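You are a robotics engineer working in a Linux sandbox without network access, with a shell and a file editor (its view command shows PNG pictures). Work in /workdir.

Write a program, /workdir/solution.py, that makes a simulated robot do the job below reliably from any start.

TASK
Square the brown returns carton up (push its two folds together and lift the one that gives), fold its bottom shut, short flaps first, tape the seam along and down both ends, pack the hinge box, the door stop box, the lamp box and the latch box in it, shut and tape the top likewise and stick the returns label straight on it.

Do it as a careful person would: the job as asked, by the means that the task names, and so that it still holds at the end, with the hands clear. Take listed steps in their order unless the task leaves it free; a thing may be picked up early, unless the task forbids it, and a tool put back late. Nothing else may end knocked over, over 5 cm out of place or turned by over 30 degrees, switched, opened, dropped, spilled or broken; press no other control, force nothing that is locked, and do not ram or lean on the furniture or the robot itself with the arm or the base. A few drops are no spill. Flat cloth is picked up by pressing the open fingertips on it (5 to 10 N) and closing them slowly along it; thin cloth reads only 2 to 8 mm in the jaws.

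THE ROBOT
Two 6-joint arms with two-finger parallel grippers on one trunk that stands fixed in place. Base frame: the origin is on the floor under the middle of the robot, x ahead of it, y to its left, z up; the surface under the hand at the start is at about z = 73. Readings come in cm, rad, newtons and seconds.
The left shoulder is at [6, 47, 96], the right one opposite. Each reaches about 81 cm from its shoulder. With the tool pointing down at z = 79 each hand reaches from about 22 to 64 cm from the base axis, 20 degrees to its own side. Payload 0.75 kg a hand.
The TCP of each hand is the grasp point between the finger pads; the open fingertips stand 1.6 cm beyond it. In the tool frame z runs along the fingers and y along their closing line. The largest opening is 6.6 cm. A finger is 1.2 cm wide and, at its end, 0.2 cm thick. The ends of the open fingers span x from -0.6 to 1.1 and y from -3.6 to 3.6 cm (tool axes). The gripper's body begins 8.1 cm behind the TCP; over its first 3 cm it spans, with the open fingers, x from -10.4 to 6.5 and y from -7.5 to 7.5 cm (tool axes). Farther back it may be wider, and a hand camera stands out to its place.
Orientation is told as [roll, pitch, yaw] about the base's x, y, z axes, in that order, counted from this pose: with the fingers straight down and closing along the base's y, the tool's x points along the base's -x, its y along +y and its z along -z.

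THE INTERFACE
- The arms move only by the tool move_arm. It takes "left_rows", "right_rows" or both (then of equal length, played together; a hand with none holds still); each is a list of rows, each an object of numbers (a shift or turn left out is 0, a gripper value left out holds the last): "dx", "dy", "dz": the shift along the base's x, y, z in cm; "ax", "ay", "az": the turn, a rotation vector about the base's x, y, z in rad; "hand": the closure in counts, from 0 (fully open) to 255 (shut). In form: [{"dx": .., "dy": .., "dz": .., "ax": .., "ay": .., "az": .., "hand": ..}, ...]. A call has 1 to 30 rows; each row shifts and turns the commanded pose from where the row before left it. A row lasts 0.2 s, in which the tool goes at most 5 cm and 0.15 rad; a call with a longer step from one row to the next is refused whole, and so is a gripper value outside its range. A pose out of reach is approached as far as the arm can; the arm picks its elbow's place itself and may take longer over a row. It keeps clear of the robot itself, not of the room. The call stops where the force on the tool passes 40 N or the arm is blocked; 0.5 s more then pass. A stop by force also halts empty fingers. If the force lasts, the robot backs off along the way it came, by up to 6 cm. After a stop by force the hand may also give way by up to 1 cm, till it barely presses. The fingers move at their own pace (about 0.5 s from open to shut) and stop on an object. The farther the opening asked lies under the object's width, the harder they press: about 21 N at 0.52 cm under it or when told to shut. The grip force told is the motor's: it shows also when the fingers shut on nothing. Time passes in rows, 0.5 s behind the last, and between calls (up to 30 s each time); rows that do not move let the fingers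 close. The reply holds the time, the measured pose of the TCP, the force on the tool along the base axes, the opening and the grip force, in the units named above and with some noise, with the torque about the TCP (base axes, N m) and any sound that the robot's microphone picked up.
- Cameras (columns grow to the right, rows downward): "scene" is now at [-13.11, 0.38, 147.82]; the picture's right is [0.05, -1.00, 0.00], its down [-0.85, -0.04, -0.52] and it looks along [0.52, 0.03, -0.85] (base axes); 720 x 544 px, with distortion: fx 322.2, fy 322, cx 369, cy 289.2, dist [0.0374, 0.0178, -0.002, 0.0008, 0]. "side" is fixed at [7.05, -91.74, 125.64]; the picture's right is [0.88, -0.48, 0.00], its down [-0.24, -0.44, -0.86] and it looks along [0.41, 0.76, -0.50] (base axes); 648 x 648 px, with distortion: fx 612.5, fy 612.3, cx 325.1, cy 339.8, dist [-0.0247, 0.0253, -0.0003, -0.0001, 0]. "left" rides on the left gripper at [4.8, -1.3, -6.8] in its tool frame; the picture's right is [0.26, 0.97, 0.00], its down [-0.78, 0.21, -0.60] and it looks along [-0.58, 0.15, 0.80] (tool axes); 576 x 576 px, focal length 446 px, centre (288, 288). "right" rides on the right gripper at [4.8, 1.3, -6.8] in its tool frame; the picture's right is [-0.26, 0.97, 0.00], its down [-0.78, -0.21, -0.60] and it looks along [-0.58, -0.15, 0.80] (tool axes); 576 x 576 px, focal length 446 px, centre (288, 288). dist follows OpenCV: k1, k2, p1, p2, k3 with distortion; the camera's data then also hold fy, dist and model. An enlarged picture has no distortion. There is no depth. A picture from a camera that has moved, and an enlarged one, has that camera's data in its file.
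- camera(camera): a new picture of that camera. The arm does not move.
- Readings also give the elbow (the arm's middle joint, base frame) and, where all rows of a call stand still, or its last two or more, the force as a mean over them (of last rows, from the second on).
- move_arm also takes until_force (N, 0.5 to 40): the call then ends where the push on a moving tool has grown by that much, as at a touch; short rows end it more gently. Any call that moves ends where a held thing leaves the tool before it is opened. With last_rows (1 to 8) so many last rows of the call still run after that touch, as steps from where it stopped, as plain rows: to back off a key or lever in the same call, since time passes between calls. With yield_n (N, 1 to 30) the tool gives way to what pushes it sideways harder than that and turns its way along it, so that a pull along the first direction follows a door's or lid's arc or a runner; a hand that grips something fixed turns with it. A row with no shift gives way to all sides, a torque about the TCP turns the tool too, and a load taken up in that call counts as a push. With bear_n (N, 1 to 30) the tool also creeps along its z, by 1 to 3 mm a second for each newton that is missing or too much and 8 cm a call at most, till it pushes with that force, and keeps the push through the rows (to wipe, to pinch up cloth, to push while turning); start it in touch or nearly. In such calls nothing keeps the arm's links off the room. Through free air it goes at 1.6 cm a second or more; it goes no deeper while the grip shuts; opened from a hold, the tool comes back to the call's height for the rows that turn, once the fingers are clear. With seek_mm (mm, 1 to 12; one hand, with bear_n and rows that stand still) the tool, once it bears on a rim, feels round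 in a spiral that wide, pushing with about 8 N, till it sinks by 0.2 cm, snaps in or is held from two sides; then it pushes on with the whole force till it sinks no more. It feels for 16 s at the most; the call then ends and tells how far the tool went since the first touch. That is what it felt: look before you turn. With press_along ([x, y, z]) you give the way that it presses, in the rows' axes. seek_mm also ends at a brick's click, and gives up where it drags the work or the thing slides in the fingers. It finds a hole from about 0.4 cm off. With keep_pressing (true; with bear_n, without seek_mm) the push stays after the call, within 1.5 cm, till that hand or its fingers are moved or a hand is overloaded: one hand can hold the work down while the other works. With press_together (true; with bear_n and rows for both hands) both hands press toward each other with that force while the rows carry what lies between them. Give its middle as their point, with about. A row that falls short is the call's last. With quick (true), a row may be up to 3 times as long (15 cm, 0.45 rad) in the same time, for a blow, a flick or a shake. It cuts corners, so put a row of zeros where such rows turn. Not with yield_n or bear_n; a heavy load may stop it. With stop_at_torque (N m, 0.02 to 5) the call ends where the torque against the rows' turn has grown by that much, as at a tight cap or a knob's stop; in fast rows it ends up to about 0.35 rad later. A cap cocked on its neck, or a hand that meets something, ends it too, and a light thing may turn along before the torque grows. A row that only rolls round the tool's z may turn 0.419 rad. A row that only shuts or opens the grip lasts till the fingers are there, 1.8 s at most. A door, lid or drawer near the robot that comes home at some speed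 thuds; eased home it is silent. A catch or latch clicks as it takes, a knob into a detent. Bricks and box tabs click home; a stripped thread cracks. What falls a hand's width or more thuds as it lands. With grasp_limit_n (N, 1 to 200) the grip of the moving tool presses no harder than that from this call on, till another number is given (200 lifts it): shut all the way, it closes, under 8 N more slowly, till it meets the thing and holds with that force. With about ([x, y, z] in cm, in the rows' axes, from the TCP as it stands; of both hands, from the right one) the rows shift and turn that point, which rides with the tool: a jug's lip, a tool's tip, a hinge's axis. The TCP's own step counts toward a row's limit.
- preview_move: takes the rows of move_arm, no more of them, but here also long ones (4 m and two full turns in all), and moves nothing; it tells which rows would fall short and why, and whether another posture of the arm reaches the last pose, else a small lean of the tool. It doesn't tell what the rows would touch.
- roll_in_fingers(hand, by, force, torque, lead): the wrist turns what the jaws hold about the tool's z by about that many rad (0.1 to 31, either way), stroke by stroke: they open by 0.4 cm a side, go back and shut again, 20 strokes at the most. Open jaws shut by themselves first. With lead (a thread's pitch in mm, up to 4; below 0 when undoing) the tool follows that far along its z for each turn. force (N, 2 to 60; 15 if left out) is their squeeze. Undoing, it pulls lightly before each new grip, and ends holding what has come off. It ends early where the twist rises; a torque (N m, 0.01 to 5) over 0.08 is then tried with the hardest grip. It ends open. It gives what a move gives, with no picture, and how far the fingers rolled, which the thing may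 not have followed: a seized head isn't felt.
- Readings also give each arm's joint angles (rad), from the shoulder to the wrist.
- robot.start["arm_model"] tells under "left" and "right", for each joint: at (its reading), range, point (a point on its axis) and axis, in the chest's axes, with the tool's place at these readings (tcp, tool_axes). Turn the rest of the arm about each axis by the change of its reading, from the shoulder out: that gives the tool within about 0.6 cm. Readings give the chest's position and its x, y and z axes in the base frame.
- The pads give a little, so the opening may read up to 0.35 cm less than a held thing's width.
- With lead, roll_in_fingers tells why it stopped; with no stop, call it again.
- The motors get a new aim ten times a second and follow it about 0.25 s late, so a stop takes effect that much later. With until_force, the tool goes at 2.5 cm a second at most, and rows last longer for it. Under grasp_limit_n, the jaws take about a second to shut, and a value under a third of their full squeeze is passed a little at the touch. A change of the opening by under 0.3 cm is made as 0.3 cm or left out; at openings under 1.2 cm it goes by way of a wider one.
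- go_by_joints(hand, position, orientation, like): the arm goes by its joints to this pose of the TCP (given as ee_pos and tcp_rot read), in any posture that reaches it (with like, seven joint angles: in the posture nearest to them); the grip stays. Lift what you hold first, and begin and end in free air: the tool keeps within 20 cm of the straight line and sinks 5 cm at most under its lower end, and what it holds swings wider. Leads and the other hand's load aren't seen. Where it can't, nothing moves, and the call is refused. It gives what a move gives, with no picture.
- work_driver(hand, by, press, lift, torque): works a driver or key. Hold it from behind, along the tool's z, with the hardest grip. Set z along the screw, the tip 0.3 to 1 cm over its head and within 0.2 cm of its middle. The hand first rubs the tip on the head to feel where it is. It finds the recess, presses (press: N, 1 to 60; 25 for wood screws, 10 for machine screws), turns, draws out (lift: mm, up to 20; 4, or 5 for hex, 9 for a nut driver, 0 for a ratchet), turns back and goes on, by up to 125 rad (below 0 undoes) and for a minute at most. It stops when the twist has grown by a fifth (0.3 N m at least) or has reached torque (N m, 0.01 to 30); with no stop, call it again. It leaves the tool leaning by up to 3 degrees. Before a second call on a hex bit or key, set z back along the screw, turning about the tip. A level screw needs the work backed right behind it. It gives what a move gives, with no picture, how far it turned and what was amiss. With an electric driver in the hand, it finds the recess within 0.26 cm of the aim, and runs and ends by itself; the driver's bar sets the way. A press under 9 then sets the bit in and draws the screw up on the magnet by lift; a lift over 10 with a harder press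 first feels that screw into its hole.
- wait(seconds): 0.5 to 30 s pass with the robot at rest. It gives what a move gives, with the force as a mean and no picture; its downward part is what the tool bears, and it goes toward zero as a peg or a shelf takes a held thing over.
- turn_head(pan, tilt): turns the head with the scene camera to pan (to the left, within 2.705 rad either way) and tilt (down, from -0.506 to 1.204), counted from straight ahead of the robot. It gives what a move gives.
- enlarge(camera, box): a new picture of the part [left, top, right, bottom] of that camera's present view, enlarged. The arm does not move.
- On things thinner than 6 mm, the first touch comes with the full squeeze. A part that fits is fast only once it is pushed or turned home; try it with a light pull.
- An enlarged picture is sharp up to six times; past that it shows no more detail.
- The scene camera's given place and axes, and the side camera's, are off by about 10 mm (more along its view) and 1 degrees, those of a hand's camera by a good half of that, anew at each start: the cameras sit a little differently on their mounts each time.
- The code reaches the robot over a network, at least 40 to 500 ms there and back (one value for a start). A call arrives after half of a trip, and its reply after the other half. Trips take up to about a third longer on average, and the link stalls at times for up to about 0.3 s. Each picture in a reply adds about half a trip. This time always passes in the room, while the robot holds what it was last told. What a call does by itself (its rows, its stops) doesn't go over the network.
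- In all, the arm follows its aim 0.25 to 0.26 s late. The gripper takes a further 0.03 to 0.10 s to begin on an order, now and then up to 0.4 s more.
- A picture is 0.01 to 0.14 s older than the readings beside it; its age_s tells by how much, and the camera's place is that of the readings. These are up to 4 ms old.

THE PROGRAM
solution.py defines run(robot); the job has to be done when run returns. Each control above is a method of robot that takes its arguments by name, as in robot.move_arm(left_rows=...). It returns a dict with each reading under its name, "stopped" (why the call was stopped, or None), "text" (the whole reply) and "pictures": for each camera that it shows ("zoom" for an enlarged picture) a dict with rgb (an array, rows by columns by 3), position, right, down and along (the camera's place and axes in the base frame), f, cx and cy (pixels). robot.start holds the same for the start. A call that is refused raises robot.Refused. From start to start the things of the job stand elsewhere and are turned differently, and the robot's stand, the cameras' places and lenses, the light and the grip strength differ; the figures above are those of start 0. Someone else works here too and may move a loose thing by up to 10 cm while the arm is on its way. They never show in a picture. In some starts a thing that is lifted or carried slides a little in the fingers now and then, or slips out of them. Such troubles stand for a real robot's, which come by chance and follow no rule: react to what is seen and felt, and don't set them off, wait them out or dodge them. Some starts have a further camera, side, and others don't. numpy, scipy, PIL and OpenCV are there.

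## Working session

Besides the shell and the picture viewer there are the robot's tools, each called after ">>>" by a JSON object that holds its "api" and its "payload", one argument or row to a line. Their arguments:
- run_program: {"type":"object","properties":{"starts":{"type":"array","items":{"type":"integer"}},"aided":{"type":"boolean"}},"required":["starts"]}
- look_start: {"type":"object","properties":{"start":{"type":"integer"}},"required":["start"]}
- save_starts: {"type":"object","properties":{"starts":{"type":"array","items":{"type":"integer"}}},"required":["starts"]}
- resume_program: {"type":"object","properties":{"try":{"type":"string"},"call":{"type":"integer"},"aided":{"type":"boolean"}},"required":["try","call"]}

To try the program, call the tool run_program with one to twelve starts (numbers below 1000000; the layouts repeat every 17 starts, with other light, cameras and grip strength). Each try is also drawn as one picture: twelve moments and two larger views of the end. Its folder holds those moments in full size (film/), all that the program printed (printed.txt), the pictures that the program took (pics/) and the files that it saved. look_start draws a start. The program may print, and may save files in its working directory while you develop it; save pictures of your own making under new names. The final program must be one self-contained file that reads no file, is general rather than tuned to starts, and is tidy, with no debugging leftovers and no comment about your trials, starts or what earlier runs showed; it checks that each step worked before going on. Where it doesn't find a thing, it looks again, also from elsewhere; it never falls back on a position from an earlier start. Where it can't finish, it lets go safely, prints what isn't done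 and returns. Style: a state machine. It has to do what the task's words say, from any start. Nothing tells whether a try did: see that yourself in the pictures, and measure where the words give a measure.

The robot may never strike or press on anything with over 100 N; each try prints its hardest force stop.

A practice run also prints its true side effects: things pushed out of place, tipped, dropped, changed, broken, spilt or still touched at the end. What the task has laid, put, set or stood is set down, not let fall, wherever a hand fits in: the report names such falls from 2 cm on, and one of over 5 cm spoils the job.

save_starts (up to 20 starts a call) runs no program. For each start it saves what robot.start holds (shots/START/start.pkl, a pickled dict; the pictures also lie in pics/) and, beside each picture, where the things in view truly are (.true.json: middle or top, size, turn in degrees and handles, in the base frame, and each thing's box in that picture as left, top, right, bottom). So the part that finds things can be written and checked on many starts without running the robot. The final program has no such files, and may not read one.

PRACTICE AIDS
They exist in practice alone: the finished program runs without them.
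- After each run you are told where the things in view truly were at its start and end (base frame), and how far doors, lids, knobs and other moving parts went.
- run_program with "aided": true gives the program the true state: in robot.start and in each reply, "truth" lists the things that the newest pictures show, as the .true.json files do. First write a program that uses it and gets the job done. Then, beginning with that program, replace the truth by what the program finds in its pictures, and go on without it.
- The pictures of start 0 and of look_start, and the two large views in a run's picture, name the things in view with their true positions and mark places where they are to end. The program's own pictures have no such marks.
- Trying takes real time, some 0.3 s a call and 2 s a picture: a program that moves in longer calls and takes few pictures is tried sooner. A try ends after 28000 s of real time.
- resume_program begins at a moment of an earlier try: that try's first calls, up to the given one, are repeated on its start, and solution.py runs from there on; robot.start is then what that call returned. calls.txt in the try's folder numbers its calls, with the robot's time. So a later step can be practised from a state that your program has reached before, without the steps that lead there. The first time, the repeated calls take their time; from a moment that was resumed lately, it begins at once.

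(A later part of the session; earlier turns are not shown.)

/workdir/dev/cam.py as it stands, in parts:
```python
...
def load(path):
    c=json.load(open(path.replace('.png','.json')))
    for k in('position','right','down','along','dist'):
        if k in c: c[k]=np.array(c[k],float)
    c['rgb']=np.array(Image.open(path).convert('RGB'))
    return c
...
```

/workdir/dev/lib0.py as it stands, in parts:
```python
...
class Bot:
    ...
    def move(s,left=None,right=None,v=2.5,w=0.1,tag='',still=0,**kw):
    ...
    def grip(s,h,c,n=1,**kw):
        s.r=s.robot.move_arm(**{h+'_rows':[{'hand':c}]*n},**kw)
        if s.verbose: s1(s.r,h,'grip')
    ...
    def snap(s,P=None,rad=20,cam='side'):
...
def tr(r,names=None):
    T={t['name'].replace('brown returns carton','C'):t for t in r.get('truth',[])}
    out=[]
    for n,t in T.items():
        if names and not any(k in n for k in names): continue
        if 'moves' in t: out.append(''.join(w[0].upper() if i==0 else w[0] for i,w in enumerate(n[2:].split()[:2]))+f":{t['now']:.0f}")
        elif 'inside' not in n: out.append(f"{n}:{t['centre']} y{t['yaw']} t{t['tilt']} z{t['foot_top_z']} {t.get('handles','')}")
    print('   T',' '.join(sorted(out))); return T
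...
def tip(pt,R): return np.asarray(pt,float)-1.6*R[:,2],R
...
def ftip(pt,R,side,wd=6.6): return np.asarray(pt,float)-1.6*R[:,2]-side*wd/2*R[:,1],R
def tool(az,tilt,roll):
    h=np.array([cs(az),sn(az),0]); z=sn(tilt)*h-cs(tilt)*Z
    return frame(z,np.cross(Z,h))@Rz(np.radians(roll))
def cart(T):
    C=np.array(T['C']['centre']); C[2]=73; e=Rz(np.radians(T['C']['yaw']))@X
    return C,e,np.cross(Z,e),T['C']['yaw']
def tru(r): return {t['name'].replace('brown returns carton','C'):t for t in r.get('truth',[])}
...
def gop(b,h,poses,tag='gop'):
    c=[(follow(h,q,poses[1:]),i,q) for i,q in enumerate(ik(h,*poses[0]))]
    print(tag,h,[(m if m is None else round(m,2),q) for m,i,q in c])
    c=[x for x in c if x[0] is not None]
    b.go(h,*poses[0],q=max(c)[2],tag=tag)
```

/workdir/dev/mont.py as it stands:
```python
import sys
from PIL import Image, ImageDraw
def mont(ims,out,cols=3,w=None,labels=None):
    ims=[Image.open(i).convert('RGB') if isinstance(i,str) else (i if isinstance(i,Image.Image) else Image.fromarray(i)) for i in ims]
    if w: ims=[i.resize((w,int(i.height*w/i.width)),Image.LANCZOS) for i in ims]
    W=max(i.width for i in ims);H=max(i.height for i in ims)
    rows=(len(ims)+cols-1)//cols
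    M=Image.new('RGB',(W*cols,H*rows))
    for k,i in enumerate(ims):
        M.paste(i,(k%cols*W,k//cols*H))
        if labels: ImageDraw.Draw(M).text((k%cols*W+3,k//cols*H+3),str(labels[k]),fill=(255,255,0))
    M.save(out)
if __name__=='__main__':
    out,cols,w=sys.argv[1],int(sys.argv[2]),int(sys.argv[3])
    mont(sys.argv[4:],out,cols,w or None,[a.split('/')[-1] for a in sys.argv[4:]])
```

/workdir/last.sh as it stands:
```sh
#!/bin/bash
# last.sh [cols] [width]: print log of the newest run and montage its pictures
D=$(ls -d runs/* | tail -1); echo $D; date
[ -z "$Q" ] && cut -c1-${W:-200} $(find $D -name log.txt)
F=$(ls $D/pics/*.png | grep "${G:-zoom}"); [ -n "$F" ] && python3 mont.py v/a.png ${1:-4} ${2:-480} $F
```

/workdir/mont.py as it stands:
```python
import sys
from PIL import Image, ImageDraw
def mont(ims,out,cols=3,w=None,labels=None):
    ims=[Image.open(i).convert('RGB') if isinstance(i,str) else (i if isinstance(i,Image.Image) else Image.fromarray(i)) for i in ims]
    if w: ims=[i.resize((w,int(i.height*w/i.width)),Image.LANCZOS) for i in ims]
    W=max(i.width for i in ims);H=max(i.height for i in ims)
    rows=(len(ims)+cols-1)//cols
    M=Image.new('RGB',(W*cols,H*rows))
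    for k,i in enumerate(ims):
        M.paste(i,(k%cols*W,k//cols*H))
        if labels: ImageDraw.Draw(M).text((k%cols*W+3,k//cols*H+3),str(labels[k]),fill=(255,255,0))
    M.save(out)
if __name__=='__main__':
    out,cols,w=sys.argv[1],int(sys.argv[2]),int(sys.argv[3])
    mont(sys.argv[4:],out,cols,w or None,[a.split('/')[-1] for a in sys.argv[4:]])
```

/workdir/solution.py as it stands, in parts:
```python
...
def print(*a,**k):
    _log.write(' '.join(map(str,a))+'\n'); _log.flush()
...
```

View /workdir/start0/pics/000_scene.png

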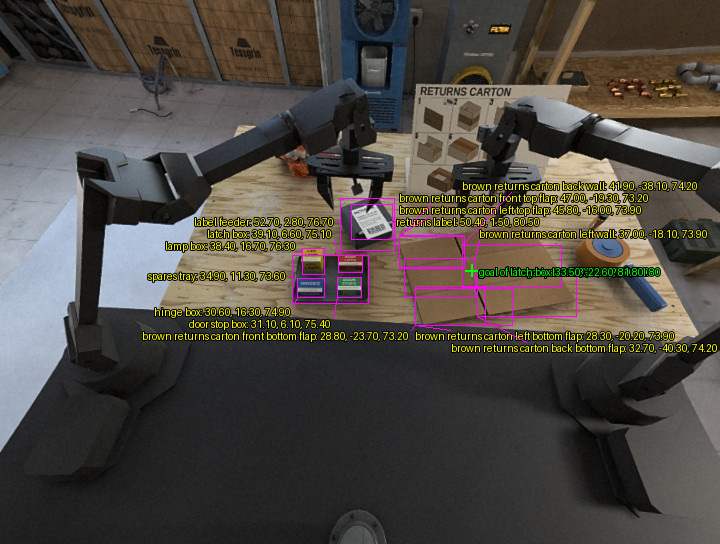

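View /workdir/start0/pics/000_side.png

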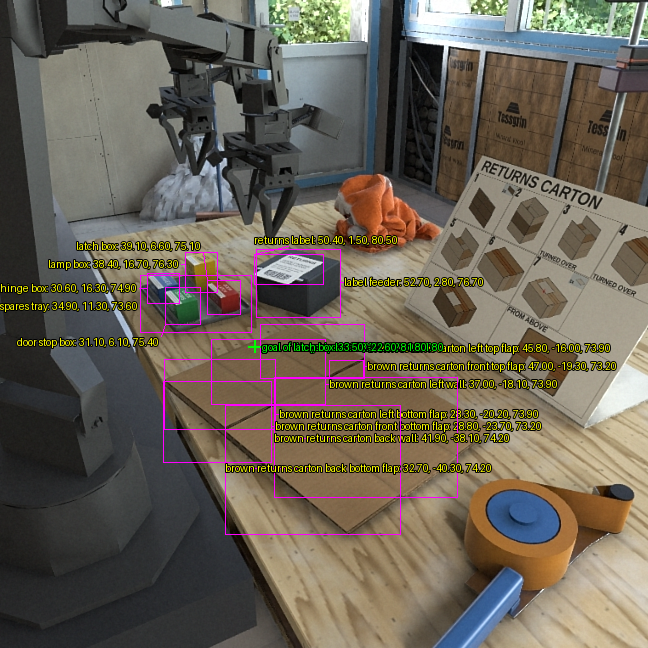

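```bash
cd /workdir && ls dev runs/020_start14 runs/018_start14 && cat runs/020_start14/log.txt | cut -c1-220; cat runs/020_start14/solution.py 2>/dev/null | tail -70; python3 -c "
import json;print(json.dumps(json.load(open('shots/14/pics/000_scene.true.json')))[:5000])"; nproc; free -g
```

```text
dev:
cam.py
e1.py
fit.py
geo.py
lay.py
lib0.py
mont.py
p1.py

runs/018_start14:
calls.txt
film
film.png
hist.pkl
log.txt
pics
printed.txt
solution.py

runs/020_start14:
calls.txt
film
film.png
hist.pkl
log.txt
pics
printed.txt
solution.py
 t=28.2 r p[42.0, -30.0, 90.11] r[-0.028, 0.142, -1.587] F[-2.8, -4.4, -2.1] T[0.07, -0.1, -0.04] w6.59 g0.2 
   T Bw:110 Lw:70 Rw:70
   T Bb:0 Bt:0 Bw:164 C:[40.8, -9.6, 73.2] y-92.0 t0 z[73.0, 73.3]  Lb:0 Lw:16 Rb:-0 Rt:0 Rw:16
gop right [(np.float64(0.65), array([ 1.44,  0.16,  2.27, -1.22,  1.07,  0.75])), (None, array([ 1.44,  0.16,  2.27,  1.92, -1.07, -2.4 ]))]
gop t=37.0 r p[26.52, -17.75, 90.45] r[-0.97, -0.002, 1.522] F[0.4, 1.1, 1.7] T[0.02, 0.02, -0.13] w6.59 g0.1 
 reach2 [ 0.3  -0.19  6.07] t=40.4 r p[26.28, -17.78, 85.7] r[-0.972, 0.007, 1.529] F[0.6, 1.4, 2.3] T[-0.08, -0.02, -0.03] w6.59 g0.0 
 reach2 [ 0.15 -0.18  0.54] t=48.6 r p[30.13, -17.91, 78.97] r[-0.97, 0.019, 1.527] F[0.0, -4.5, 3.7] T[-0.03, -0.03, -0.04] w6.59 g0.0 
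   T Bb:0 Bt:0 Bw:175 C:[40.8, -9.6, 73.2] y-92.0 t0 z[73.0, 73.4]  Fb:0 Ft:0 Lb:0 Lw:5 Rb:-0 Rw:5
 t=49.5 r p[30.1, -17.92, 79.38] r[-0.965, 0.028, 1.527] F[0.6, -0.8, -5.9] T[0.07, 0.0, 0.0] w6.59 g0.0 
grip t=50.6 r p[30.1, -17.88, 79.45] r[-0.967, 0.028, 1.529] F[0.6, 0.3, -3.8] T[0.03, 0.12, 0.0] w0.0 g25.7 
   T Bb:0 Bt:0 Bw:175 C:[40.8, -9.6, 73.2] y-92.0 t0 z[73.0, 73.3]  Fb:0 Ft:0 Lb:0 Lw:5 Rb:-0 Rw:5
 t=54.3 r p[34.17, -19.26, 98.95] r[-0.682, 0.033, 1.536] F[0.4, -0.1, -4.9] T[0.06, -0.04, -0.01] w0.0 g26.3 
   T Bb:0 Bw:175 C:[40.8, -9.6, 73.2] y-92.0 t0 z[73.0, 73.3]  Fb:0 Lb:0 Lw:5 Rb:-0 Rw:5
 t=57.3 r p[38.7, -20.85, 115.73] r[-0.41, 0.012, 1.534] F[-5.6, -5.5, -5.4] T[0.03, -0.07, -0.04] w0.0 g26.0 
   T Bb:0 Bw:175 C:[40.8, -9.6, 73.2] y-92.0 t0 z[73.0, 73.3]  Fb:0 Ft:0 Lb:0 Lt:-0 Lw:5
 t=59.0 r p[41.64, -21.71, 121.88] r[-0.241, 0.016, 1.538] F[-3.1, -2.1, -2.1] T[0.04, -0.03, -0.05] w0.0 g25.3 
    ! ['right hand out of reach, approached as far as the arm can: row 5 (row 5: joint 5 at its end (1 is at the shoulder); short by 0.5 cm and 0.017 rad)']
   T Bb:0 Bw:175 C:[40.8, -9.6, 73.2] y-92.0 t0 z[73.0, 73.3]  Fb:0 Ft:0 Lb:0 Lt:-0 Lw:5
        if 'moves' in t: out.append(''.join(w[0].upper() if i==0 else w[0] for i,w in enumerate(n[2:].split()[:2]))+f":{t['now']:.0f}")
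        elif 'inside' not in n: out.append(f"{n}:{t['centre']} y{t['yaw']} t{t['tilt']} z{t['foot_top_z']} {t.get('handles','')}")
    print('   T',' '.join(sorted(out))); return T
_log=open('log.txt','w')
def print(*a,**k):
    _log.write(' '.join(map(str,a))+'\n'); _log.flush()
X,Y,Z=np.eye(3)
ROLLER=np.array([23.5,-2.7,0])
def gun_R(d,th):
    th=np.radians(th); d=unit(d); u=np.cos(th)*d-np.sin(th)*Z; w=np.cross(Z,d); return np.stack([u,np.cross(w,u),w],1)
def gun_tool(c,G,al,tcp=(4.5,0,-0.7)):
    a=np.radians(al); u,v,w=G.T
    return np.asarray(c)+G@(np.array(tcp)-ROLLER),frame(np.cos(a)*u-np.sin(a)*w,v)
def tip(pt,R): return np.asarray(pt,float)-1.6*R[:,2],R
def sn(a): return np.sin(np.radians(a))
def cs(a): return np.cos(np.radians(a))
def ftip(pt,R,side,wd=6.6): return np.asarray(pt,float)-1.6*R[:,2]-side*wd/2*R[:,1],R
def tool(az,tilt,roll):
    h=np.array([cs(az),sn(az),0]); z=sn(tilt)*h-cs(tilt)*Z
    return frame(z,np.cross(Z,h))@Rz(np.radians(roll))
def cart(T):
    C=np.array(T['C']['centre']); C[2]=73; e=Rz(np.radians(T['C']['yaw']))@X
    return C,e,np.cross(Z,e),T['C']['yaw']
def tru(r): return {t['name'].replace('brown returns carton','C'):t for t in r.get('truth',[])}
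def ang(r):
    T=tru(r)
    for k in('C left wall','C right wall'):
        if k in T: return T[k]['now']
    return 180-T['C back wall']['now'] if 'C back wall' in T else None
def bye(robot): robot.turn_head(pan=2.5,tilt=-0.4)
def follow(h,q,poses):
    "smallest distance to a joint limit along the path from posture q; None where it cannot be followed"
    m=9; p,R=fk(h,q)[:2]
    for p1,R1 in poses:
        a=lg(R1@R.T); n=int(max(np.linalg.norm(p1-p)/1.5,np.linalg.norm(a)/0.05))+1
        for f in np.arange(1,n+1)/n:
            s=ik(h,p+(p1-p)*f,rv(a*f)@R)
            if not s: return None
            q1=min(s,key=lambda x:abs(x-q).max())
            if abs(q1-q).max()>0.9: return None
            q=q1; m=min(m,(q-QLO).min(),(QHI-q).min())
        p,R=p1,R1
    return m
def gop(b,h,poses,tag='gop'):
    c=[(follow(h,q,poses[1:]),i,q) for i,q in enumerate(ik(h,*poses[0]))]
    print(tag,h,[(m if m is None else round(m,2),q) for m,i,q in c])
    c=[x for x in c if x[0] is not None]
    b.go(h,*poses[0],q=max(c)[2],tag=tag)
def run(robot):
    b=Bot(robot); b.verbose=False; b.snap()
    C,e,n,az=cart(tru(robot.camera(camera='scene')))
    p0=b.cmd['right'][0]
    arc=lambda a:(p0+17*(cs(a)-cs(15))*e+17*(sn(a)-sn(15))*Z+min(1,(a-15)/25)*3.5*e,None)
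    pl=b.cmd['left'][0]; b.move(right=[arc(a) for a in np.linspace(15,66,9)[1:]],left=[(pl+min(1,i/4)*(2.6*n-1.5*e),None) for i in range(1,9)],v=1); s1(b.r,'right'); tr(b.snap(C+8*e,30),['wall'])
    b.move(right=[(arc(a)[0]+(66-a)/20*e,None) for a in np.linspace(66,12,8)[1:]],v=1.5)
    b.move(left=(b.pose('left')[0]-12*e-4*n+22*Z,None),right=(b.cmd['right'][0]+3*e+20*Z,None))
    b.snap(); T=tr(robot.camera(camera='scene'),['C']); C,e,n,az=cart(T)
    b.verbose=True
    R=tool(az+90,56,-90); E=C+8.5*e-13.55*n
    lo=lambda pt:ftip(pt,R,-np.sign(R[2,1]))
    p2=np.array([42,-22,101.])
    def up(p1,f): return p1+(p2-p1)*[f,f,np.sin(f*1.3)/np.sin(1.3)],tool(az+90,56*(1-f)+8*f,-90)
    gop(b,'right',[lo(E-1*n+14*Z),lo(E+2.5*n+1.8*Z)]+[up(lo(E+2.5*n+1.8*Z)[0],f) for f in(.33,.66,1)])
    b.reach(right=lo(E-1.5*n+3*Z)); b.reach(right=lo(E+2.5*n+1.8*Z),v=1)
    tr(b.snap(E+5*Z,16),['C'])
    b.by('right',1.2*Z); b.grip('right',255)
    tr(b.snap(E+5*Z,16),['C'])
    p1=b.cmd['right'][0]
    for f in(0.33,0.66,1):
        b.move(right=up(p1,f),v=1.5,w=0.06); tr(b.snap(C+14*Z,28),['C'])
{"time_s": 0.0, "things": [{"name": "brown returns carton", "centre": [42.0, -11.8, 73.2], "size": [24.0, 10.1, 0.4], "yaw": -90.0, "tilt": 0, "foot_top_z": [73.0, 73.3]}, {"name": "hinge box", "centre": [32.9, 24.1, 74.9], "size": [6.4, 4.0, 3.0], "yaw": -95.0, "tilt": 0, "foot_top_z": [73.4, 76.4], "box": [248, 305, 284, 331]}, {"name": "brown returns carton inside", "top": [37.5, -11.8, 81.8], "size": [22.8, 15.8], "yaw": -90.0}, {"name": "door stop box", "centre": [31.9, 13.9, 75.4], "size": [6.0, 4.0, 4.0], "yaw": -95.0, "tilt": 0, "foot_top_z": [73.4, 77.4], "box": [294, 309, 327, 338]}, {"name": "lamp box", "centre": [40.7, 23.3, 76.3], "size": [5.0, 4.4, 5.8], "yaw": -95.0, "tilt": 0, "foot_top_z":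 [73.4, 79.2], "box": [261, 270, 291, 302]}, {"name": "latch box", "centre": [39.9, 13.1, 75.1], "size": [6.6, 3.6, 3.4], "yaw": -95.0, "tilt": 0, "foot_top_z": [73.4, 76.8], "box": [303, 283, 336, 307]}, {"name": "returns label", "centre": [51.9, 15.7, 80.5], "size": [7.6, 11.4, 0.0], "yaw": -90.0, "tilt": 0, "foot_top_z": [80.4, 80.6], "box": [295, 223, 333, 260]}, {"name": "brown returns carton left bottom flap", "centre": [33.0, -8.3, 73.9], "handles": [[29.5, -11.0, 74.0]], "moves": "turns", "axis": [0.0, -1.0, 0.03], "pivot": [37.3, -8.3, 73.9], "now": 0.0, "shut_open": [90.0, 0.0], "box": [373, 312, 449, 350]}, {"name": "brown returns carton front bottom flap", "centre": [32.6, -11.8, 73.2], "handles": [[29.1, -7.9, 73.2]], "moves": "turns", "axis": [0.0, 1.0, 0.0], "pivot": [36.9, -11.8, 73.2], "now": 0.0, "shut_open": [90.0, 0.0], "box": [373, 320, 481, 357]}, {"name": "brown returns carton left wall", "centre": [42.0, -8.3, 73.9], "moves": "turns", "axis": [-1.0, 0.0, 0.0], "pivot": [42.0, -16.8, 74.0], "now": 2.0, "shut_open": [90.0, 0.0], "box": [374, 280, 448, 317]}, {"name": "brown returns carton back bottom flap", "centre": [32.6, -28.8, 74.2], "handles": [[29.1, -32.7, 74.2]], "moves": "turns", "axis": [0.0, -1.0, 0.0], "pivot": [36.9, -28.8, 74.2], "now": 0.0, "shut_open": [90.0, 0.0], "box": [450, 317, 565, 361]}, {"name": "brown returns carton back wall", "centre": [42.0, -28.8, 74.2], "moves": "turns", "axis": [-1.0, 0.0, 0.0], "pivot": [42.0, -40.8, 74.0], "now": 178.0, "shut_open": [90.0, 0.0], "box": [445, 282, 557, 327]}, {"name": "brown returns carton left top flap", "centre": [51.0, -8.3, 73.9], "handles": [[54.5, -8.3, 73.9]], "moves": "turns", "axis": [0.0, 1.0, -0.03], "pivot": [46.7, -8.3, 73.9], "now": 0.0, "shut_open": [90.0, 0.0], "box":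 [378, 254, 445, 284]}, {"name": "brown returns carton front top flap", "centre": [51.4, -11.8, 73.2], "handles": [[54.9, -11.8, 73.2]], "moves": "turns", "axis": [0.0, -1.0, 0.0], "pivot": [47.1, -11.8, 73.2], "now": 0.0, "shut_open": [90.0, 0.0], "box": [444, 258, 447, 283]}, {"name": "brown returns carton right bottom flap", "centre": [33.0, -32.3, 73.5], "handles": [[29.5, -29.6, 73.4]], "moves": "turns", "axis": [0.0, 1.0, -0.03], "pivot": [37.3, -32.3, 73.5], "now": -0.0, "shut_open": [90.0, 0.0]}, {"name": "spares tray", "centre": [36.4, 18.5, 73.6], "size": [20.0, 15.0, 1.2], "yaw": -95.0, "tilt": 0, "foot_top_z": [73.0, 74.2], "box": [242, 282, 343, 345]}]}
2
               total        used        free      shared  buff/cache   available
Mem:               3           0           3           0           0           3
Swap:              0           0           0
```

```bash
cd /workdir && cat >> dev/lib0.py <<'E'
def dump(r):
    for n,t in tru(r).items():
        if n[0]=='C': print('     ',n,{k:v for k,v in t.items() if k not in('name','box','moves','shut_open','size')})
E
cat > dev/e1.py <<'E'
def run(robot):
    b=Bot(robot); b.verbose=False; b.snap()
    T=tr(robot.camera(camera='scene'),['C']); C,e,n,az=cart(T)
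    b.verbose=True
    t0=40
    R=tool(az+90,t0,-90); E=C+8.5*e-13.55*n
    lo=lambda pt:ftip(pt,R,-np.sign(R[2,1]))
    p2=np.array([44,-22,103.])
    def up(p1,f): return p1+(p2-p1)*[f,f,np.sin(f*1.3)/np.sin(1.3)],tool(az+90,t0*(1-f)+5*f,-90)
    P=E+1.8*n+1.2*Z
    gop(b,'right',[lo(P-14*R[:,2]),lo(P),lo(P+.7*n+5*Z)])
    b.move(right=lo(P),v=1.5)
    tr(b.snap(E+5*Z,16),['C'])
    b.move(right=lo(P+.7*n+5*Z),v=1)
    tr(b.snap(E+5*Z,16),['C'])
    b.grip('right',255)
    tr(b.snap(E+5*Z,16),['C'])
    p1=b.cmd['right'][0]
    for f in(0.33,0.66,1):
        b.move(right=up(p1,f),v=1.5,w=0.06); r=b.snap(C+14*Z,28); tr(r,['C'])
    dump(r)
E
cat dev/lib0.py dev/e1.py > solution.py
```

```text
(no output)
```

>>> {"api": "resume_program", "payload": {
  "try": "020_start14",
  "call": 25,
  "aided": true
}}

```text
start 14: the program ran to its end; ended at 47 s after 15 calls; force stops 0; side effects: none; picture: runs/022_start14/film.png
truly, at the start (base frame, cm): brown returns carton middle [42.0, -11.8, 73.2], turned -90.0 degrees; hinge box middle [32.9, 24.1, 74.9], turned -95.0 degrees; brown returns carton inside top [37.5, -11.8, 81.8], turned -90.0 degrees; door stop box middle [31.9, 13.9, 75.4], turned -95.0 degrees; lamp box middle [40.7, 23.3, 76.3], turned -95.0 degrees; latch box middle [39.9, 13.1, 75.1], turned -95.0 degrees; returns label middle [51.9, 15.7, 80.5], turned -90.0 degrees; brown returns carton left bottom flap middle [33.0, -8.3, 73.9], turned to 0.0 degrees (shut 90.0, open 0.0); brown returns carton front bottom flap middle [32.6, -11.8, 73.2], turned to 0.0 degrees (shut 90.0, open 0.0); brown returns carton left wall middle [42.0, -8.3, 73.9], turned to 2.0 degrees (shut 90.0, open 0.0); brown returns carton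 back bottom flap middle [32.6, -28.8, 74.2], turned to 0.0 degrees (shut 90.0, open 0.0); brown returns carton back wall middle [42.0, -28.8, 74.2], turned to 178.0 degrees (shut 90.0, open 0.0); brown returns carton left top flap middle [51.0, -8.3, 73.9], turned to 0.0 degrees (shut 90.0, open 0.0); brown returns carton front top flap middle [51.4, -11.8, 73.2], turned to 0.0 degrees (shut 90.0, open 0.0); brown returns carton right bottom flap middle [33.0, -32.3, 73.5], turned to -0.0 degrees (shut 90.0, open 0.0); spares tray middle [36.4, 18.5, 73.6], turned -95.0 degrees
truly, at the end (base frame, cm): brown returns carton middle [40.8, -9.6, 73.2], turned -92.0 degrees; hinge box middle [32.9, 24.1, 74.9], turned -95.0 degrees; brown returns carton inside top [36.3, -9.4, 81.8], turned -92.0 degrees; door stop box middle [31.9, 13.9, 75.4], turned -95.0 degrees; lamp box middle [40.7, 23.3, 76.3], turned -95.0 degrees; latch box middle [39.9, 13.1, 75.1], turned -95.0 degrees; returns label middle [51.9, 15.7, 80.5], turned -90.0 degrees; spares tray middle [36.4, 18.5, 73.6], turned -95.0 degrees; brown returns carton left bottom flap middle [31.9, -5.4, 75.9], turned to 0.1 degrees (shut 90.0, open 0.0); brown returns carton left wall middle [40.9, -5.7, 75.9], turned to 16.3 degrees (shut 90.0, open 0.0); label feeder middle [54.5, 15.7, 76.7], turned -90.0 degrees; brown returns carton left top flap middle [49.9, -6.0, 76.0], turned to -0.2 degrees (shut 90.0, open 0.0); brown returns carton front bottom flap middle [31.4, -9.3, 73.2], turned to 0.9 degrees (shut 90.0, open 0.0); brown returns carton back wall middle [40.3, -25.9, 78.3], turned to 163.7 degrees (shut 90.0, open 0.0); brown returns carton back bottom flap middle [30.9, -25.6, 78.3], turned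 to 0.0 degrees (shut 90.0, open 0.0); brown returns carton back top flap middle [49.6, -26.2, 78.3], turned to 0.0 degrees (shut 90.0, open 0.0)
truly, parts that move: brown returns carton left bottom flap turns from 90 (shut) to 0 (open) degrees: 0 at the start, 0 to 0.1 on the way, 0.1 at the end; brown returns carton front bottom flap turns from 90 (shut) to 0 (open) degrees: 0 at the start, 0 to 0.9 on the way, 0.9 at the end; brown returns carton left wall turns from 90 (shut) to 0 (open) degrees: 2 at the start, 2 to 16.3 on the way, 16.3 at the end; brown returns carton back bottom flap turns from 90 (shut) to 0 (open) degrees: 0 at the start, 0 to 0 on the way, 0 at the end; brown returns carton back wall turns from 90 (shut) to 0 (open) degrees: 178 at the start, 163.7 to 178 on the way, 163.7 at the end; brown returns carton left top flap turns from 90 (shut) to 0 (open) degrees: 0 at the start, -0.2 to 0 on the way, -0.2 at the end; brown returns carton front top flap turns from 90 (shut) to 0 (open) degrees: 0 at the start, 0 to 0 on the way, 0 at the end; brown returns carton right bottom flap turns from 90 (shut) to 0 (open) degrees: -0 at the start, -0 to -0 on the way, -0 at the end
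```

```bash
cd /workdir && W=260 ./last.sh 3 480
```

```text
runs/022_start14
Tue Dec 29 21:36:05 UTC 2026
   T Bb:0 Bt:0 Bw:164 C:[40.8, -9.6, 73.2] y-92.0 t0 z[73.0, 73.3]  Lb:0 Lw:16 Rb:-0 Rt:0 Rw:16
gop right [(np.float64(0.75), array([ 1.49,  0.11,  2.26, -0.9 ,  0.96,  0.56])), (np.float64(0.49), array([ 1.49,  0.11,  2.26,  2.24, -0.96, -2.58]))]
gop t=37.1 r p[21.31, -17.53, 88.08] r[-0.691, 0.0, 1.524] F[0.8, 1.2, 1.8] T[0.01, -0.01, -0.16] w6.59 g0.2 
 t=38.6 r p[24.74, -17.55, 83.96] r[-0.693, 0.005, 1.537] F[0.2, 1.3, 2.4] T[-0.08, -0.02, -0.01] w6.59 g0.0 
    ! ["right hand out of reach, approached as far as the arm can: row 5 (row 5: the arm would meet the robot's body; short by 1.3 cm and 0.0 rad)"]
   T Bb:0 Bt:0 Bw:164 C:[40.8, -9.6, 73.2] y-92.0 t0 z[73.0, 73.3]  Fb:1 Lb:0 Lw:16 Rb:-0 Rw:16
 t=40.5 r p[25.37, -18.11, 88.02] r[-0.687, 0.033, 1.538] F[-0.6, -0.7, -3.9] T[0.09, 0.01, 0.01] w6.59 g0.0 
   T Bb:0 Bt:0 Bw:164 C:[40.8, -9.6, 73.2] y-92.0 t0 z[73.0, 73.3]  Fb:1 Lb:0 Lw:16 Rb:-0 Rw:16
grip t=41.7 r p[25.37, -18.09, 88.16] r[-0.686, 0.035, 1.539] F[0.2, -1.8, -5.1] T[0.03, -0.01, 0.01] w0.0 g25.4 
   T Bb:0 Bt:0 Bw:164 C:[40.8, -9.6, 73.2] y-92.0 t0 z[73.0, 73.3]  Fb:1 Lb:0 Lw:16 Rb:-0 Rw:16
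 t=43.8 r p[29.41, -19.22, 96.56] r[-0.482, 0.031, 1.538] F[-0.5, 0.6, -3.2] T[0.04, -0.05, -0.02] w0.0 g25.4 
   T Bb:0 Bw:164 C:[40.8, -9.6, 73.2] y-92.0 t0 z[73.0, 73.3]  Fb:1 Lb:0 Lw:16 Rb:-0 Rw:16
 t=45.6 r p[33.91, -20.56, 104.43] r[-0.285, 0.014, 1.538] F[-4.1, -5.2, -3.8] T[0.05, -0.06, -0.07] w0.0 g25.8 
   T Bb:0 Bw:164 C:[40.8, -9.6, 73.2] y-92.0 t0 z[73.0, 73.3]  Fb:1 Lb:0 Lt:-0 Lw:16 Rb:-0
 t=47.2 r p[38.61, -21.96, 108.65] r[-0.074, 0.016, 1.53] F[-5.7, -5.1, -4.1] T[0.03, -0.05, -0.08] w0.0 g25.7 
   T Bb:0 Bt:0 Bw:164 C:[40.8, -9.6, 73.2] y-92.0 t0 z[73.0, 73.3]  Fb:1 Lb:0 Lt:-0 Lw:16
      C {'centre': [40.8, -9.6, 73.2], 'yaw': -92.0, 'tilt': 0, 'foot_top_z': [73.0, 73.3]}
      C inside {'top': [36.3, -9.4, 81.8], 'yaw': -92.0}
      C left bottom flap {'centre': [31.9, -5.4, 75.9], 'handles': [[28.3, -7.9, 76.7]], 'axis': [-0.03, -0.96, 0.28], 'pivot': [36.2, -5.5, 75.9], 'now': 0.1}
      C left wall {'centre': [40.9, -5.7, 75.9], 'axis': [-1.0, 0.03, 0.0], 'pivot': [40.6, -13.9, 78.2], 'now': 16.3}
      C left top flap {'centre': [49.9, -6.0, 76.0], 'handles': [[53.3, -6.1, 76.0]], 'axis': [0.03, 0.96, -0.28], 'pivot': [45.5, -5.8, 75.9], 'now': -0.2}
      C front bottom flap {'centre': [31.4, -9.3, 73.2], 'handles': [[28.0, -5.3, 73.3]], 'axis': [0.03, 1.0, 0.0], 'pivot': [35.7, -9.4, 73.2], 'now': 0.9}
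      C back wall {'centre': [40.3, -25.9, 78.3], 'axis': [-1.0, 0.03, 0.0], 'pivot': [39.9, -37.9, 78.1], 'now': 163.7}
      C back bottom flap {'centre': [30.9, -25.6, 78.3], 'handles': [[27.3, -29.4, 78.3]], 'axis': [-0.03, -1.0, 0.0], 'pivot': [35.2, -25.7, 78.3], 'now': 0.0}
      C back top flap {'centre': [49.6, -26.2, 78.3], 'handles': [[53.1, -26.3, 78.3]], 'axis': [0.03, 1.0, 0.0], 'pivot': [45.3, -26.0, 78.3], 'now': 0.0}
```

View /workdir/v/a.png

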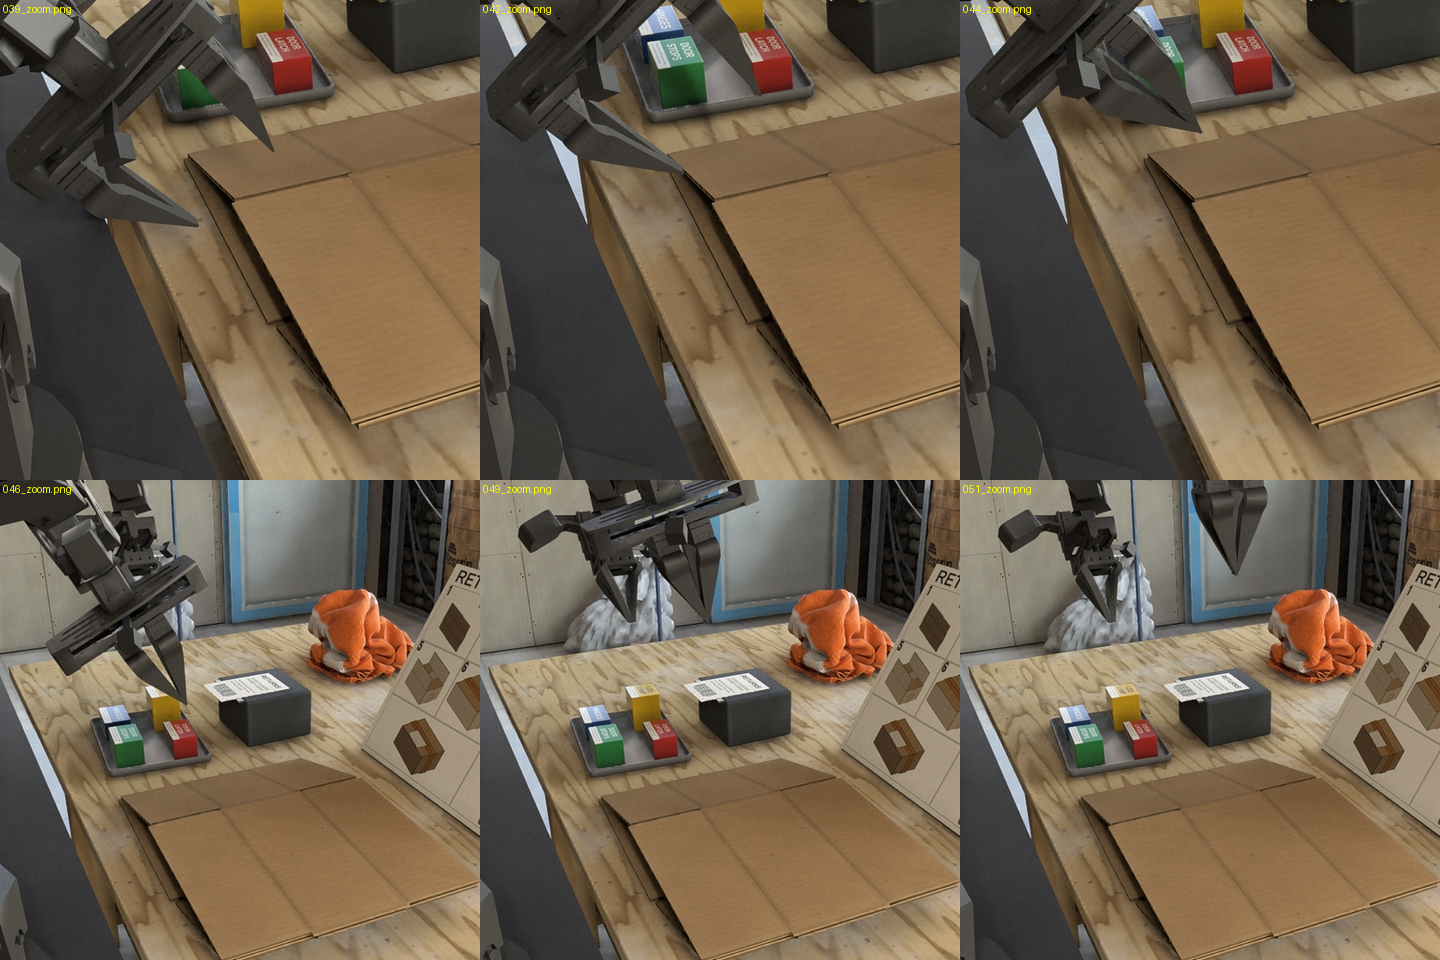

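```bash
cd /workdir && cat > dev/e1.py <<'E'
def run(robot):
    b=Bot(robot); b.verbose=False; b.snap()
    T=tr(robot.camera(camera='scene'),['C']); C,e,n,az=cart(T)
    b.verbose=True
    E=C+9*e-13.55*n; R=tool(az+90,0,-90)
    b.grip('right',255)
    gop(b,'right',[tip(E-1.6*n+14*Z,R),tip(E-1.6*n+3.8*Z,R)])
    b.move(right=[tip(E-1.6*n+3.8*Z,R),tip(E+4.7*n+3.8*Z,R),tip(E+3*n+10*Z,R)],v=1.5)
    b.grip('right',0)
    T=tr(robot.camera(camera='scene'),['C']); C,e,n,az=cart(T)
    t0=40
    R=tool(az+90,t0,-90); E=C+8.5*e-13.55*n
    lo=lambda pt:ftip(pt,R,-np.sign(R[2,1]))
    p2=np.array([44,-22,103.])
    def up(p1,f): return p1+(p2-p1)*[f,f,np.sin(f*1.3)/np.sin(1.3)],tool(az+90,t0*(1-f)+5*f,-90)
    P=E+1.8*n+1.2*Z
    b.move(right=[lo(E-1*n+9*Z),lo(E-1*n+3.5*Z),lo(P)],v=1.5)
    tr(b.snap(E+5*Z,16),['C'])
    b.move(right=lo(P+.7*n+5*Z),v=1)
    tr(b.snap(E+5*Z,16),['C'])
    b.grip('right',255)
    tr(b.snap(E+5*Z,16),['C'])
    p1=b.cmd['right'][0]
    for f in(0.33,0.66,1):
        b.move(right=up(p1,f),v=1.5,w=0.06); r=b.snap(C+14*Z+8*e,28); tr(r,['C'])
    dump(r)
E
cat dev/lib0.py dev/e1.py > solution.py
```

```text
(no output)
```

>>> {"api": "resume_program", "payload": {
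  "try": "020_start14",
  "call": 25,
  "aided": true
}}

```text
start 14: the program ran to its end; ended at 56 s after 19 calls; force stops 0; side effects: returns carton back bottom is still touched; picture: runs/023_start14/film.png
truly, at the start (base frame, cm): brown returns carton middle [42.0, -11.8, 73.2], turned -90.0 degrees; hinge box middle [32.9, 24.1, 74.9], turned -95.0 degrees; brown returns carton inside top [37.5, -11.8, 81.8], turned -90.0 degrees; door stop box middle [31.9, 13.9, 75.4], turned -95.0 degrees; lamp box middle [40.7, 23.3, 76.3], turned -95.0 degrees; latch box middle [39.9, 13.1, 75.1], turned -95.0 degrees; returns label middle [51.9, 15.7, 80.5], turned -90.0 degrees; brown returns carton left bottom flap middle [33.0, -8.3, 73.9], turned to 0.0 degrees (shut 90.0, open 0.0); brown returns carton front bottom flap middle [32.6, -11.8, 73.2], turned to 0.0 degrees (shut 90.0, open 0.0); brown returns carton left wall middle [42.0, -8.3, 73.9], turned to 2.0 degrees (shut 90.0, open 0.0); brown returns carton back bottom flap middle [32.6, -28.8, 74.2], turned to 0.0 degrees (shut 90.0, open 0.0); brown returns carton back wall middle [42.0, -28.8, 74.2], turned to 178.0 degrees (shut 90.0, open 0.0); brown returns carton left top flap middle [51.0, -8.3, 73.9], turned to 0.0 degrees (shut 90.0, open 0.0); brown returns carton front top flap middle [51.4, -11.8, 73.2], turned to 0.0 degrees (shut 90.0, open 0.0); brown returns carton right bottom flap middle [33.0, -32.3, 73.5], turned to -0.0 degrees (shut 90.0, open 0.0); spares tray middle [36.4, 18.5, 73.6], turned -95.0 degrees
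truly, at the end (base frame, cm): brown returns carton middle [39.1, -13.0, 87.3], turned -92.0 degrees; hinge box middle [32.9, 24.1, 74.9], turned -95.0 degrees; brown returns carton inside top [45.9, -13.4, 94.3], turned -92.0 degrees; door stop box middle [31.9, 13.9, 75.4], turned -95.0 degrees; lamp box middle [40.7, 23.3, 76.3], turned -95.0 degrees; latch box middle [39.9, 13.1, 75.1], turned -95.0 degrees; returns label middle [51.9, 15.7, 80.5], turned -90.0 degrees; brown returns carton back bottom flap middle [43.6, -28.9, 98.4], turned to -15.6 degrees (shut 90.0, open 0.0); brown returns carton front bottom flap middle [36.1, -13.1, 96.1], turned to 0.4 degrees (shut 90.0, open 0.0); brown returns carton right bottom flap middle [38.8, -33.1, 96.4], turned to 0.0 degrees (shut 90.0, open 0.0); brown returns carton back wall middle [45.5, -28.8, 89.3], turned to 155.7 degrees (shut 90.0, open 0.0); brown returns carton left bottom flap middle [40.0, -8.9, 97.1], turned to -0.0 degrees (shut 90.0, open 0.0); brown returns carton right wall middle [41.7, -33.0, 87.9], turned to 24.3 degrees (shut 90.0, open 0.0); brown returns carton left wall middle [42.9, -8.8, 88.6], turned to 24.3 degrees (shut 90.0, open 0.0); brown returns carton back top flap middle [48.6, -28.7, 80.4], turned to -1.2 degrees (shut 90.0, open 0.0); spares tray middle [36.4, 18.5, 73.6], turned -95.0 degrees
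truly, parts that move: brown returns carton left bottom flap turns from 90 (shut) to 0 (open) degrees: 0 at the start, 0 to 0.1 on the way, -0 at the end; brown returns carton front bottom flap turns from 90 (shut) to 0 (open) degrees: 0 at the start, 0 to 0.9 on the way, 0.4 at the end; brown returns carton left wall turns from 90 (shut) to 0 (open) degrees: 2 at the start, 2 to 24.3 on the way, 24.3 at the end; brown returns carton back bottom flap turns from 90 (shut) to 0 (open) degrees: 0 at the start, -35 to 0 on the way, -15.6 at the end; brown returns carton back wall turns from 90 (shut) to 0 (open) degrees: 178 at the start, 155.7 to 178 on the way, 155.7 at the end; brown returns carton left top flap turns from 90 (shut) to 0 (open) degrees: 0 at the start, 0 to 0 on the way, 0 at the end; brown returns carton front top flap turns from 90 (shut) to 0 (open) degrees: 0 at the start, 0 to 0.5 on the way, 0.5 at the end; brown returns carton right bottom flap turns from 90 (shut) to 0 (open) degrees: -0 at the start, -0.1 to -0 on the way, 0 at the end
```

```bash
cd /workdir && W=220 ./last.sh 3 420
```

```text
runs/023_start14
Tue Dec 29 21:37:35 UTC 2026
   T Bb:0 Bt:0 Bw:164 C:[40.8, -9.6, 73.2] y-92.0 t0 z[73.0, 73.3]  Lb:0 Lw:16 Rb:-0 Rt:0 Rw:16
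grip t=35.9 r p[41.34, -40.33, 98.07] r[-0.038, 0.154, -1.573] F[-1.7, -0.5, -4.1] T[0.11, -0.07, 0.08] w0.0 g26.0 
gop right [(np.float64(0.86), array([ 0.98,  0.13,  2.02,  0.  ,  0.99, -0.55]))]
gop t=38.2 r p[25.42, -18.18, 88.41] r[0.003, 0.005, 1.527] F[0.2, 0.0, 1.3] T[-0.01, 0.06, -0.11] w0.0 g25.9 
 t=42.2 r p[29.47, -18.8, 83.2] r[0.023, 0.03, 1.537] F[1.4, -0.6, -3.5] T[0.09, 0.02, 0.05] w0.0 g25.7 
grip t=43.4 r p[29.49, -18.77, 83.3] r[0.02, 0.026, 1.536] F[2.1, 3.0, -3.0] T[-0.03, 0.05, 0.0] w6.59 g0.1 
   T Bb:0 Bt:0 Bw:166 C:[45.3, -9.6, 73.2] y-91.0 t0 z[73.0, 73.3]  Fb:1 Lb:0 Lw:14 Rb:-0 Rw:14
 t=46.8 r p[34.5, -18.41, 77.01] r[-0.686, 0.021, 1.554] F[-3.1, -3.9, 3.6] T[-0.1, -0.04, -0.02] w6.59 g0.1 
   T Bb:0 Bt:0 Bw:166 C:[45.3, -9.6, 73.2] y-91.0 t0 z[73.0, 73.3]  Fb:1 Ft:0 Lb:0 Lw:14 Rb:-0 Rw:14
 t=48.7 r p[34.93, -18.59, 81.17] r[-0.675, 0.033, 1.555] F[-0.6, -0.7, -5.5] T[0.08, 0.02, -0.01] w6.59 g0.4 
   T Bb:-0 Bt:0 Bw:158 C:[45.3, -10.0, 73.2] y-89.0 t0 z[73.0, 73.4]  Fb:1 Lb:0 Lw:22 Rb:-0 Rt:0 Rw:22
grip t=49.9 r p[35.31, -18.54, 81.6] r[-0.689, 0.031, 1.56] F[0.9, 1.0, -2.2] T[-0.09, -0.46, -0.03] w0.38 g33.4 
   T Bb:-35 Bt:-1 Bw:178 C:[46.2, -9.2, 74.7] y-91.0 t8 z[73.8, 75.6]  Fb:0 Lb:-0 Lw:2 Rb:0 Rt:2 Rw:2
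 t=52.0 r p[38.08, -19.56, 89.9] r[-0.478, 0.035, 1.56] F[-0.6, 0.2, -3.4] T[0.05, -0.34, 0.09] w0.28 g33.0 
   T Bb:-29 Bt:-1 Bw:178 C:[46.1, -10.0, 79.8] y-91.0 t30 z[77.1, 82.6]  Fb:0 Lb:-0 Lw:2 Rb:0 Rt:1 Rw:2
 t=53.8 r p[40.73, -20.62, 97.37] r[-0.279, 0.024, 1.551] F[-3.6, -3.9, -2.6] T[-0.01, -0.14, -0.04] w0.25 g32.7 
   T Bb:-20 Bt:-1 Bw:171 C:[43.6, -10.9, 84.2] y-92.0 t54 z[79.8, 88.7]  Fb:0 Lb:-0 Lw:9 Rb:0 Rw:9
 t=55.5 r p[43.74, -21.93, 101.86] r[-0.07, 0.021, 1.553] F[-7.8, -4.8, -4.7] T[-0.01, -0.13, -0.07] w0.24 g32.9 
   T Bb:-16 Bt:-1 Bw:156 C:[39.1, -13.0, 87.2] y-92.0 t71 z[82.1, 92.4]  Fb:0 Lb:-0 Lw:24 Rb:0 Rw:24
      C {'centre': [39.1, -13.0, 87.2], 'yaw': -92.0, 'tilt': 71, 'foot_top_z': [82.1, 92.4]}
      C inside {'top': [45.9, -13.4, 94.3], 'yaw': -92.0}
      C back bottom flap {'centre': [43.6, -28.9, 98.4], 'handles': [[43.3, -32.9, 101.8]], 'axis': [-0.04, -1.0, -0.02], 'pivot': [43.9, -28.9, 94.1], 'now': -15.6}
      C front bottom flap {'centre': [36.1, -13.1, 96.1], 'handles': [[35.1, -9.3, 99.5]], 'axis': [0.04, 1.0, 0.02], 'pivot': [37.5, -13.1, 92.0], 'now': 0.4}
      C right bottom flap {'centre': [38.8, -33.1, 96.4], 'handles': [[36.7, -30.6, 99.4]], 'axis': [-0.36, 0.93, -0.11], 'pivot': [40.2, -33.0, 92.3], 'now': 0.0}
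      C back wall {'centre': [45.5, -28.8, 89.3], 'axis': [-0.32, -0.01, 0.95], 'pivot': [44.9, -40.8, 88.9], 'now': 155.7}
      C left bottom flap {'centre': [40.0, -8.9, 97.1], 'handles': [[39.9, -11.5, 100.7]], 'axis': [0.36, -0.93, 0.11], 'pivot': [41.4, -8.9, 93.0], 'now': -0.0}
      C right wall {'centre': [41.7, -33.0, 87.9], 'axis': [-0.32, -0.01, 0.95], 'pivot': [38.8, -25.0, 87.0], 'now': 24.3}
      C left wall {'centre': [42.9, -8.9, 88.6], 'axis': [-0.32, -0.01, 0.95], 'pivot': [45.8, -16.8, 89.5], 'now': 24.3}
      C back top flap {'centre': [48.7, -28.7, 80.4], 'handles': [[49.9, -28.7, 77.2]], 'axis': [0.04, 1.0, 0.02], 'pivot': [47.2, -28.7, 84.5], 'now': -1.2}
```

View /workdir/v/a.png

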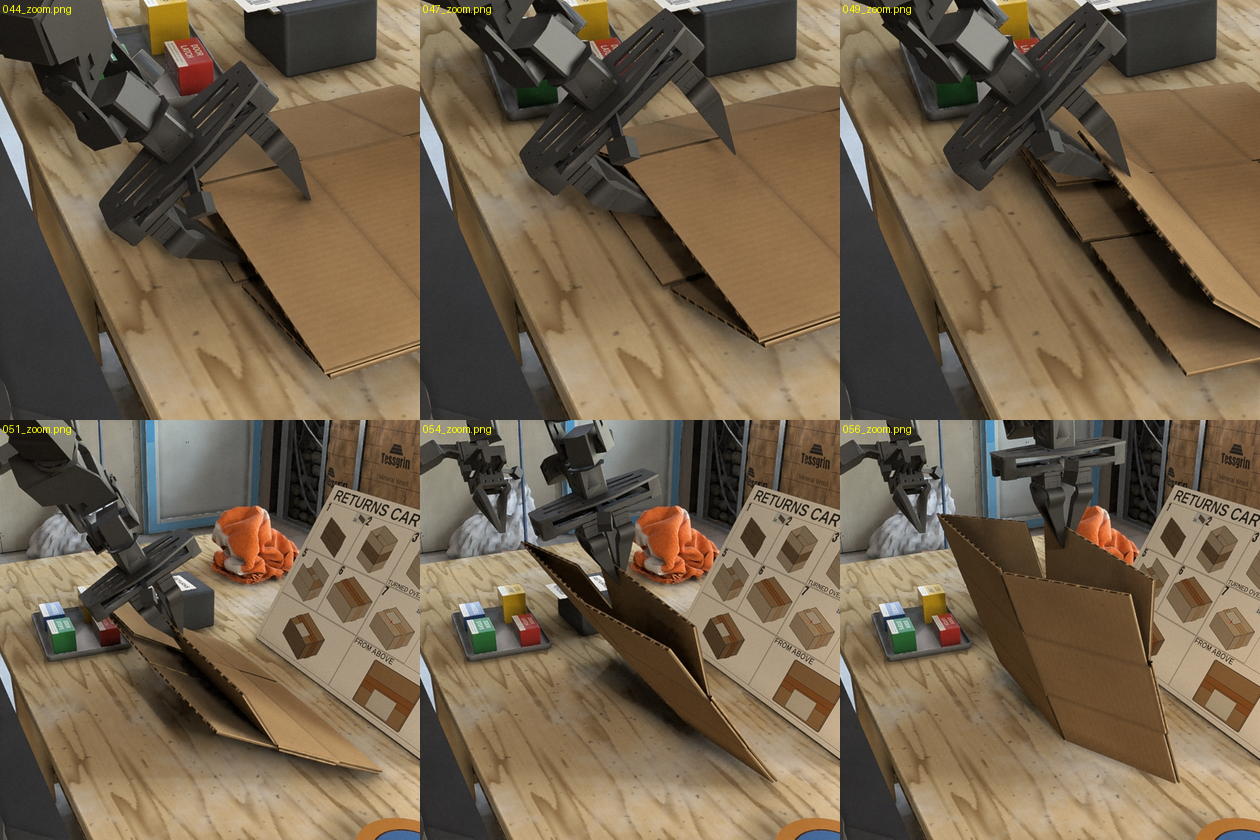

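```bash
cd /workdir
cat dev/lay.py | head -60; ls v
```

```text
import json,glob,numpy as np,cv2
from cam import *
from mont import mont
def truth(s):
    T={}
    for f in glob.glob(f'/workdir/shots/{s}/pics/*.true.json'):
        for t in json.load(open(f))['things']: T[t['name'].replace('brown returns carton','C')]=t
    return T
if __name__=='__main__':
    ims=[]
    for s in range(17):
        c=load(glob.glob(f'/workdir/shots/{s}/pics/*scene.png')[0]); T=truth(s)
        im=ortho(c,12,82,-90,50,73,3.4).copy()
        px=lambda p:(int((50-p[1])*3.4),int((82-p[0])*3.4))
        for r,sh in((62,47),(60,-47)): cv2.circle(im,px((6,sh)),int(r*3.4),(0,255,255),1)
        cv2.drawMarker(im,px((38,-15)),(255,0,0),cv2.MARKER_CROSS,8)
        ims.append(im); C=T.get('C',dict(yaw=0,centre=[0,0])); a=np.radians(C['yaw']); e=np.array([np.cos(a),np.sin(a)]); L=np.array(C['centre'][:2])-12*e
        print(s,'L',L.round(0),'R',(L+41*e).round(0),'yaw',C['yaw'],'dL %.0f'%np.hypot(*(L-[6,47])),'tray',T.get('spares tray',{}).get('centre'),T.get('spares tray',{}).get('yaw'),'lab',T.get('returns label',{}).get('centre'),T.get('returns label',{}).get('yaw'))
    mont(ims,'/workdir/v/a.png',4,476,[str(i) for i in range(17)])
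a.png
b.png
```

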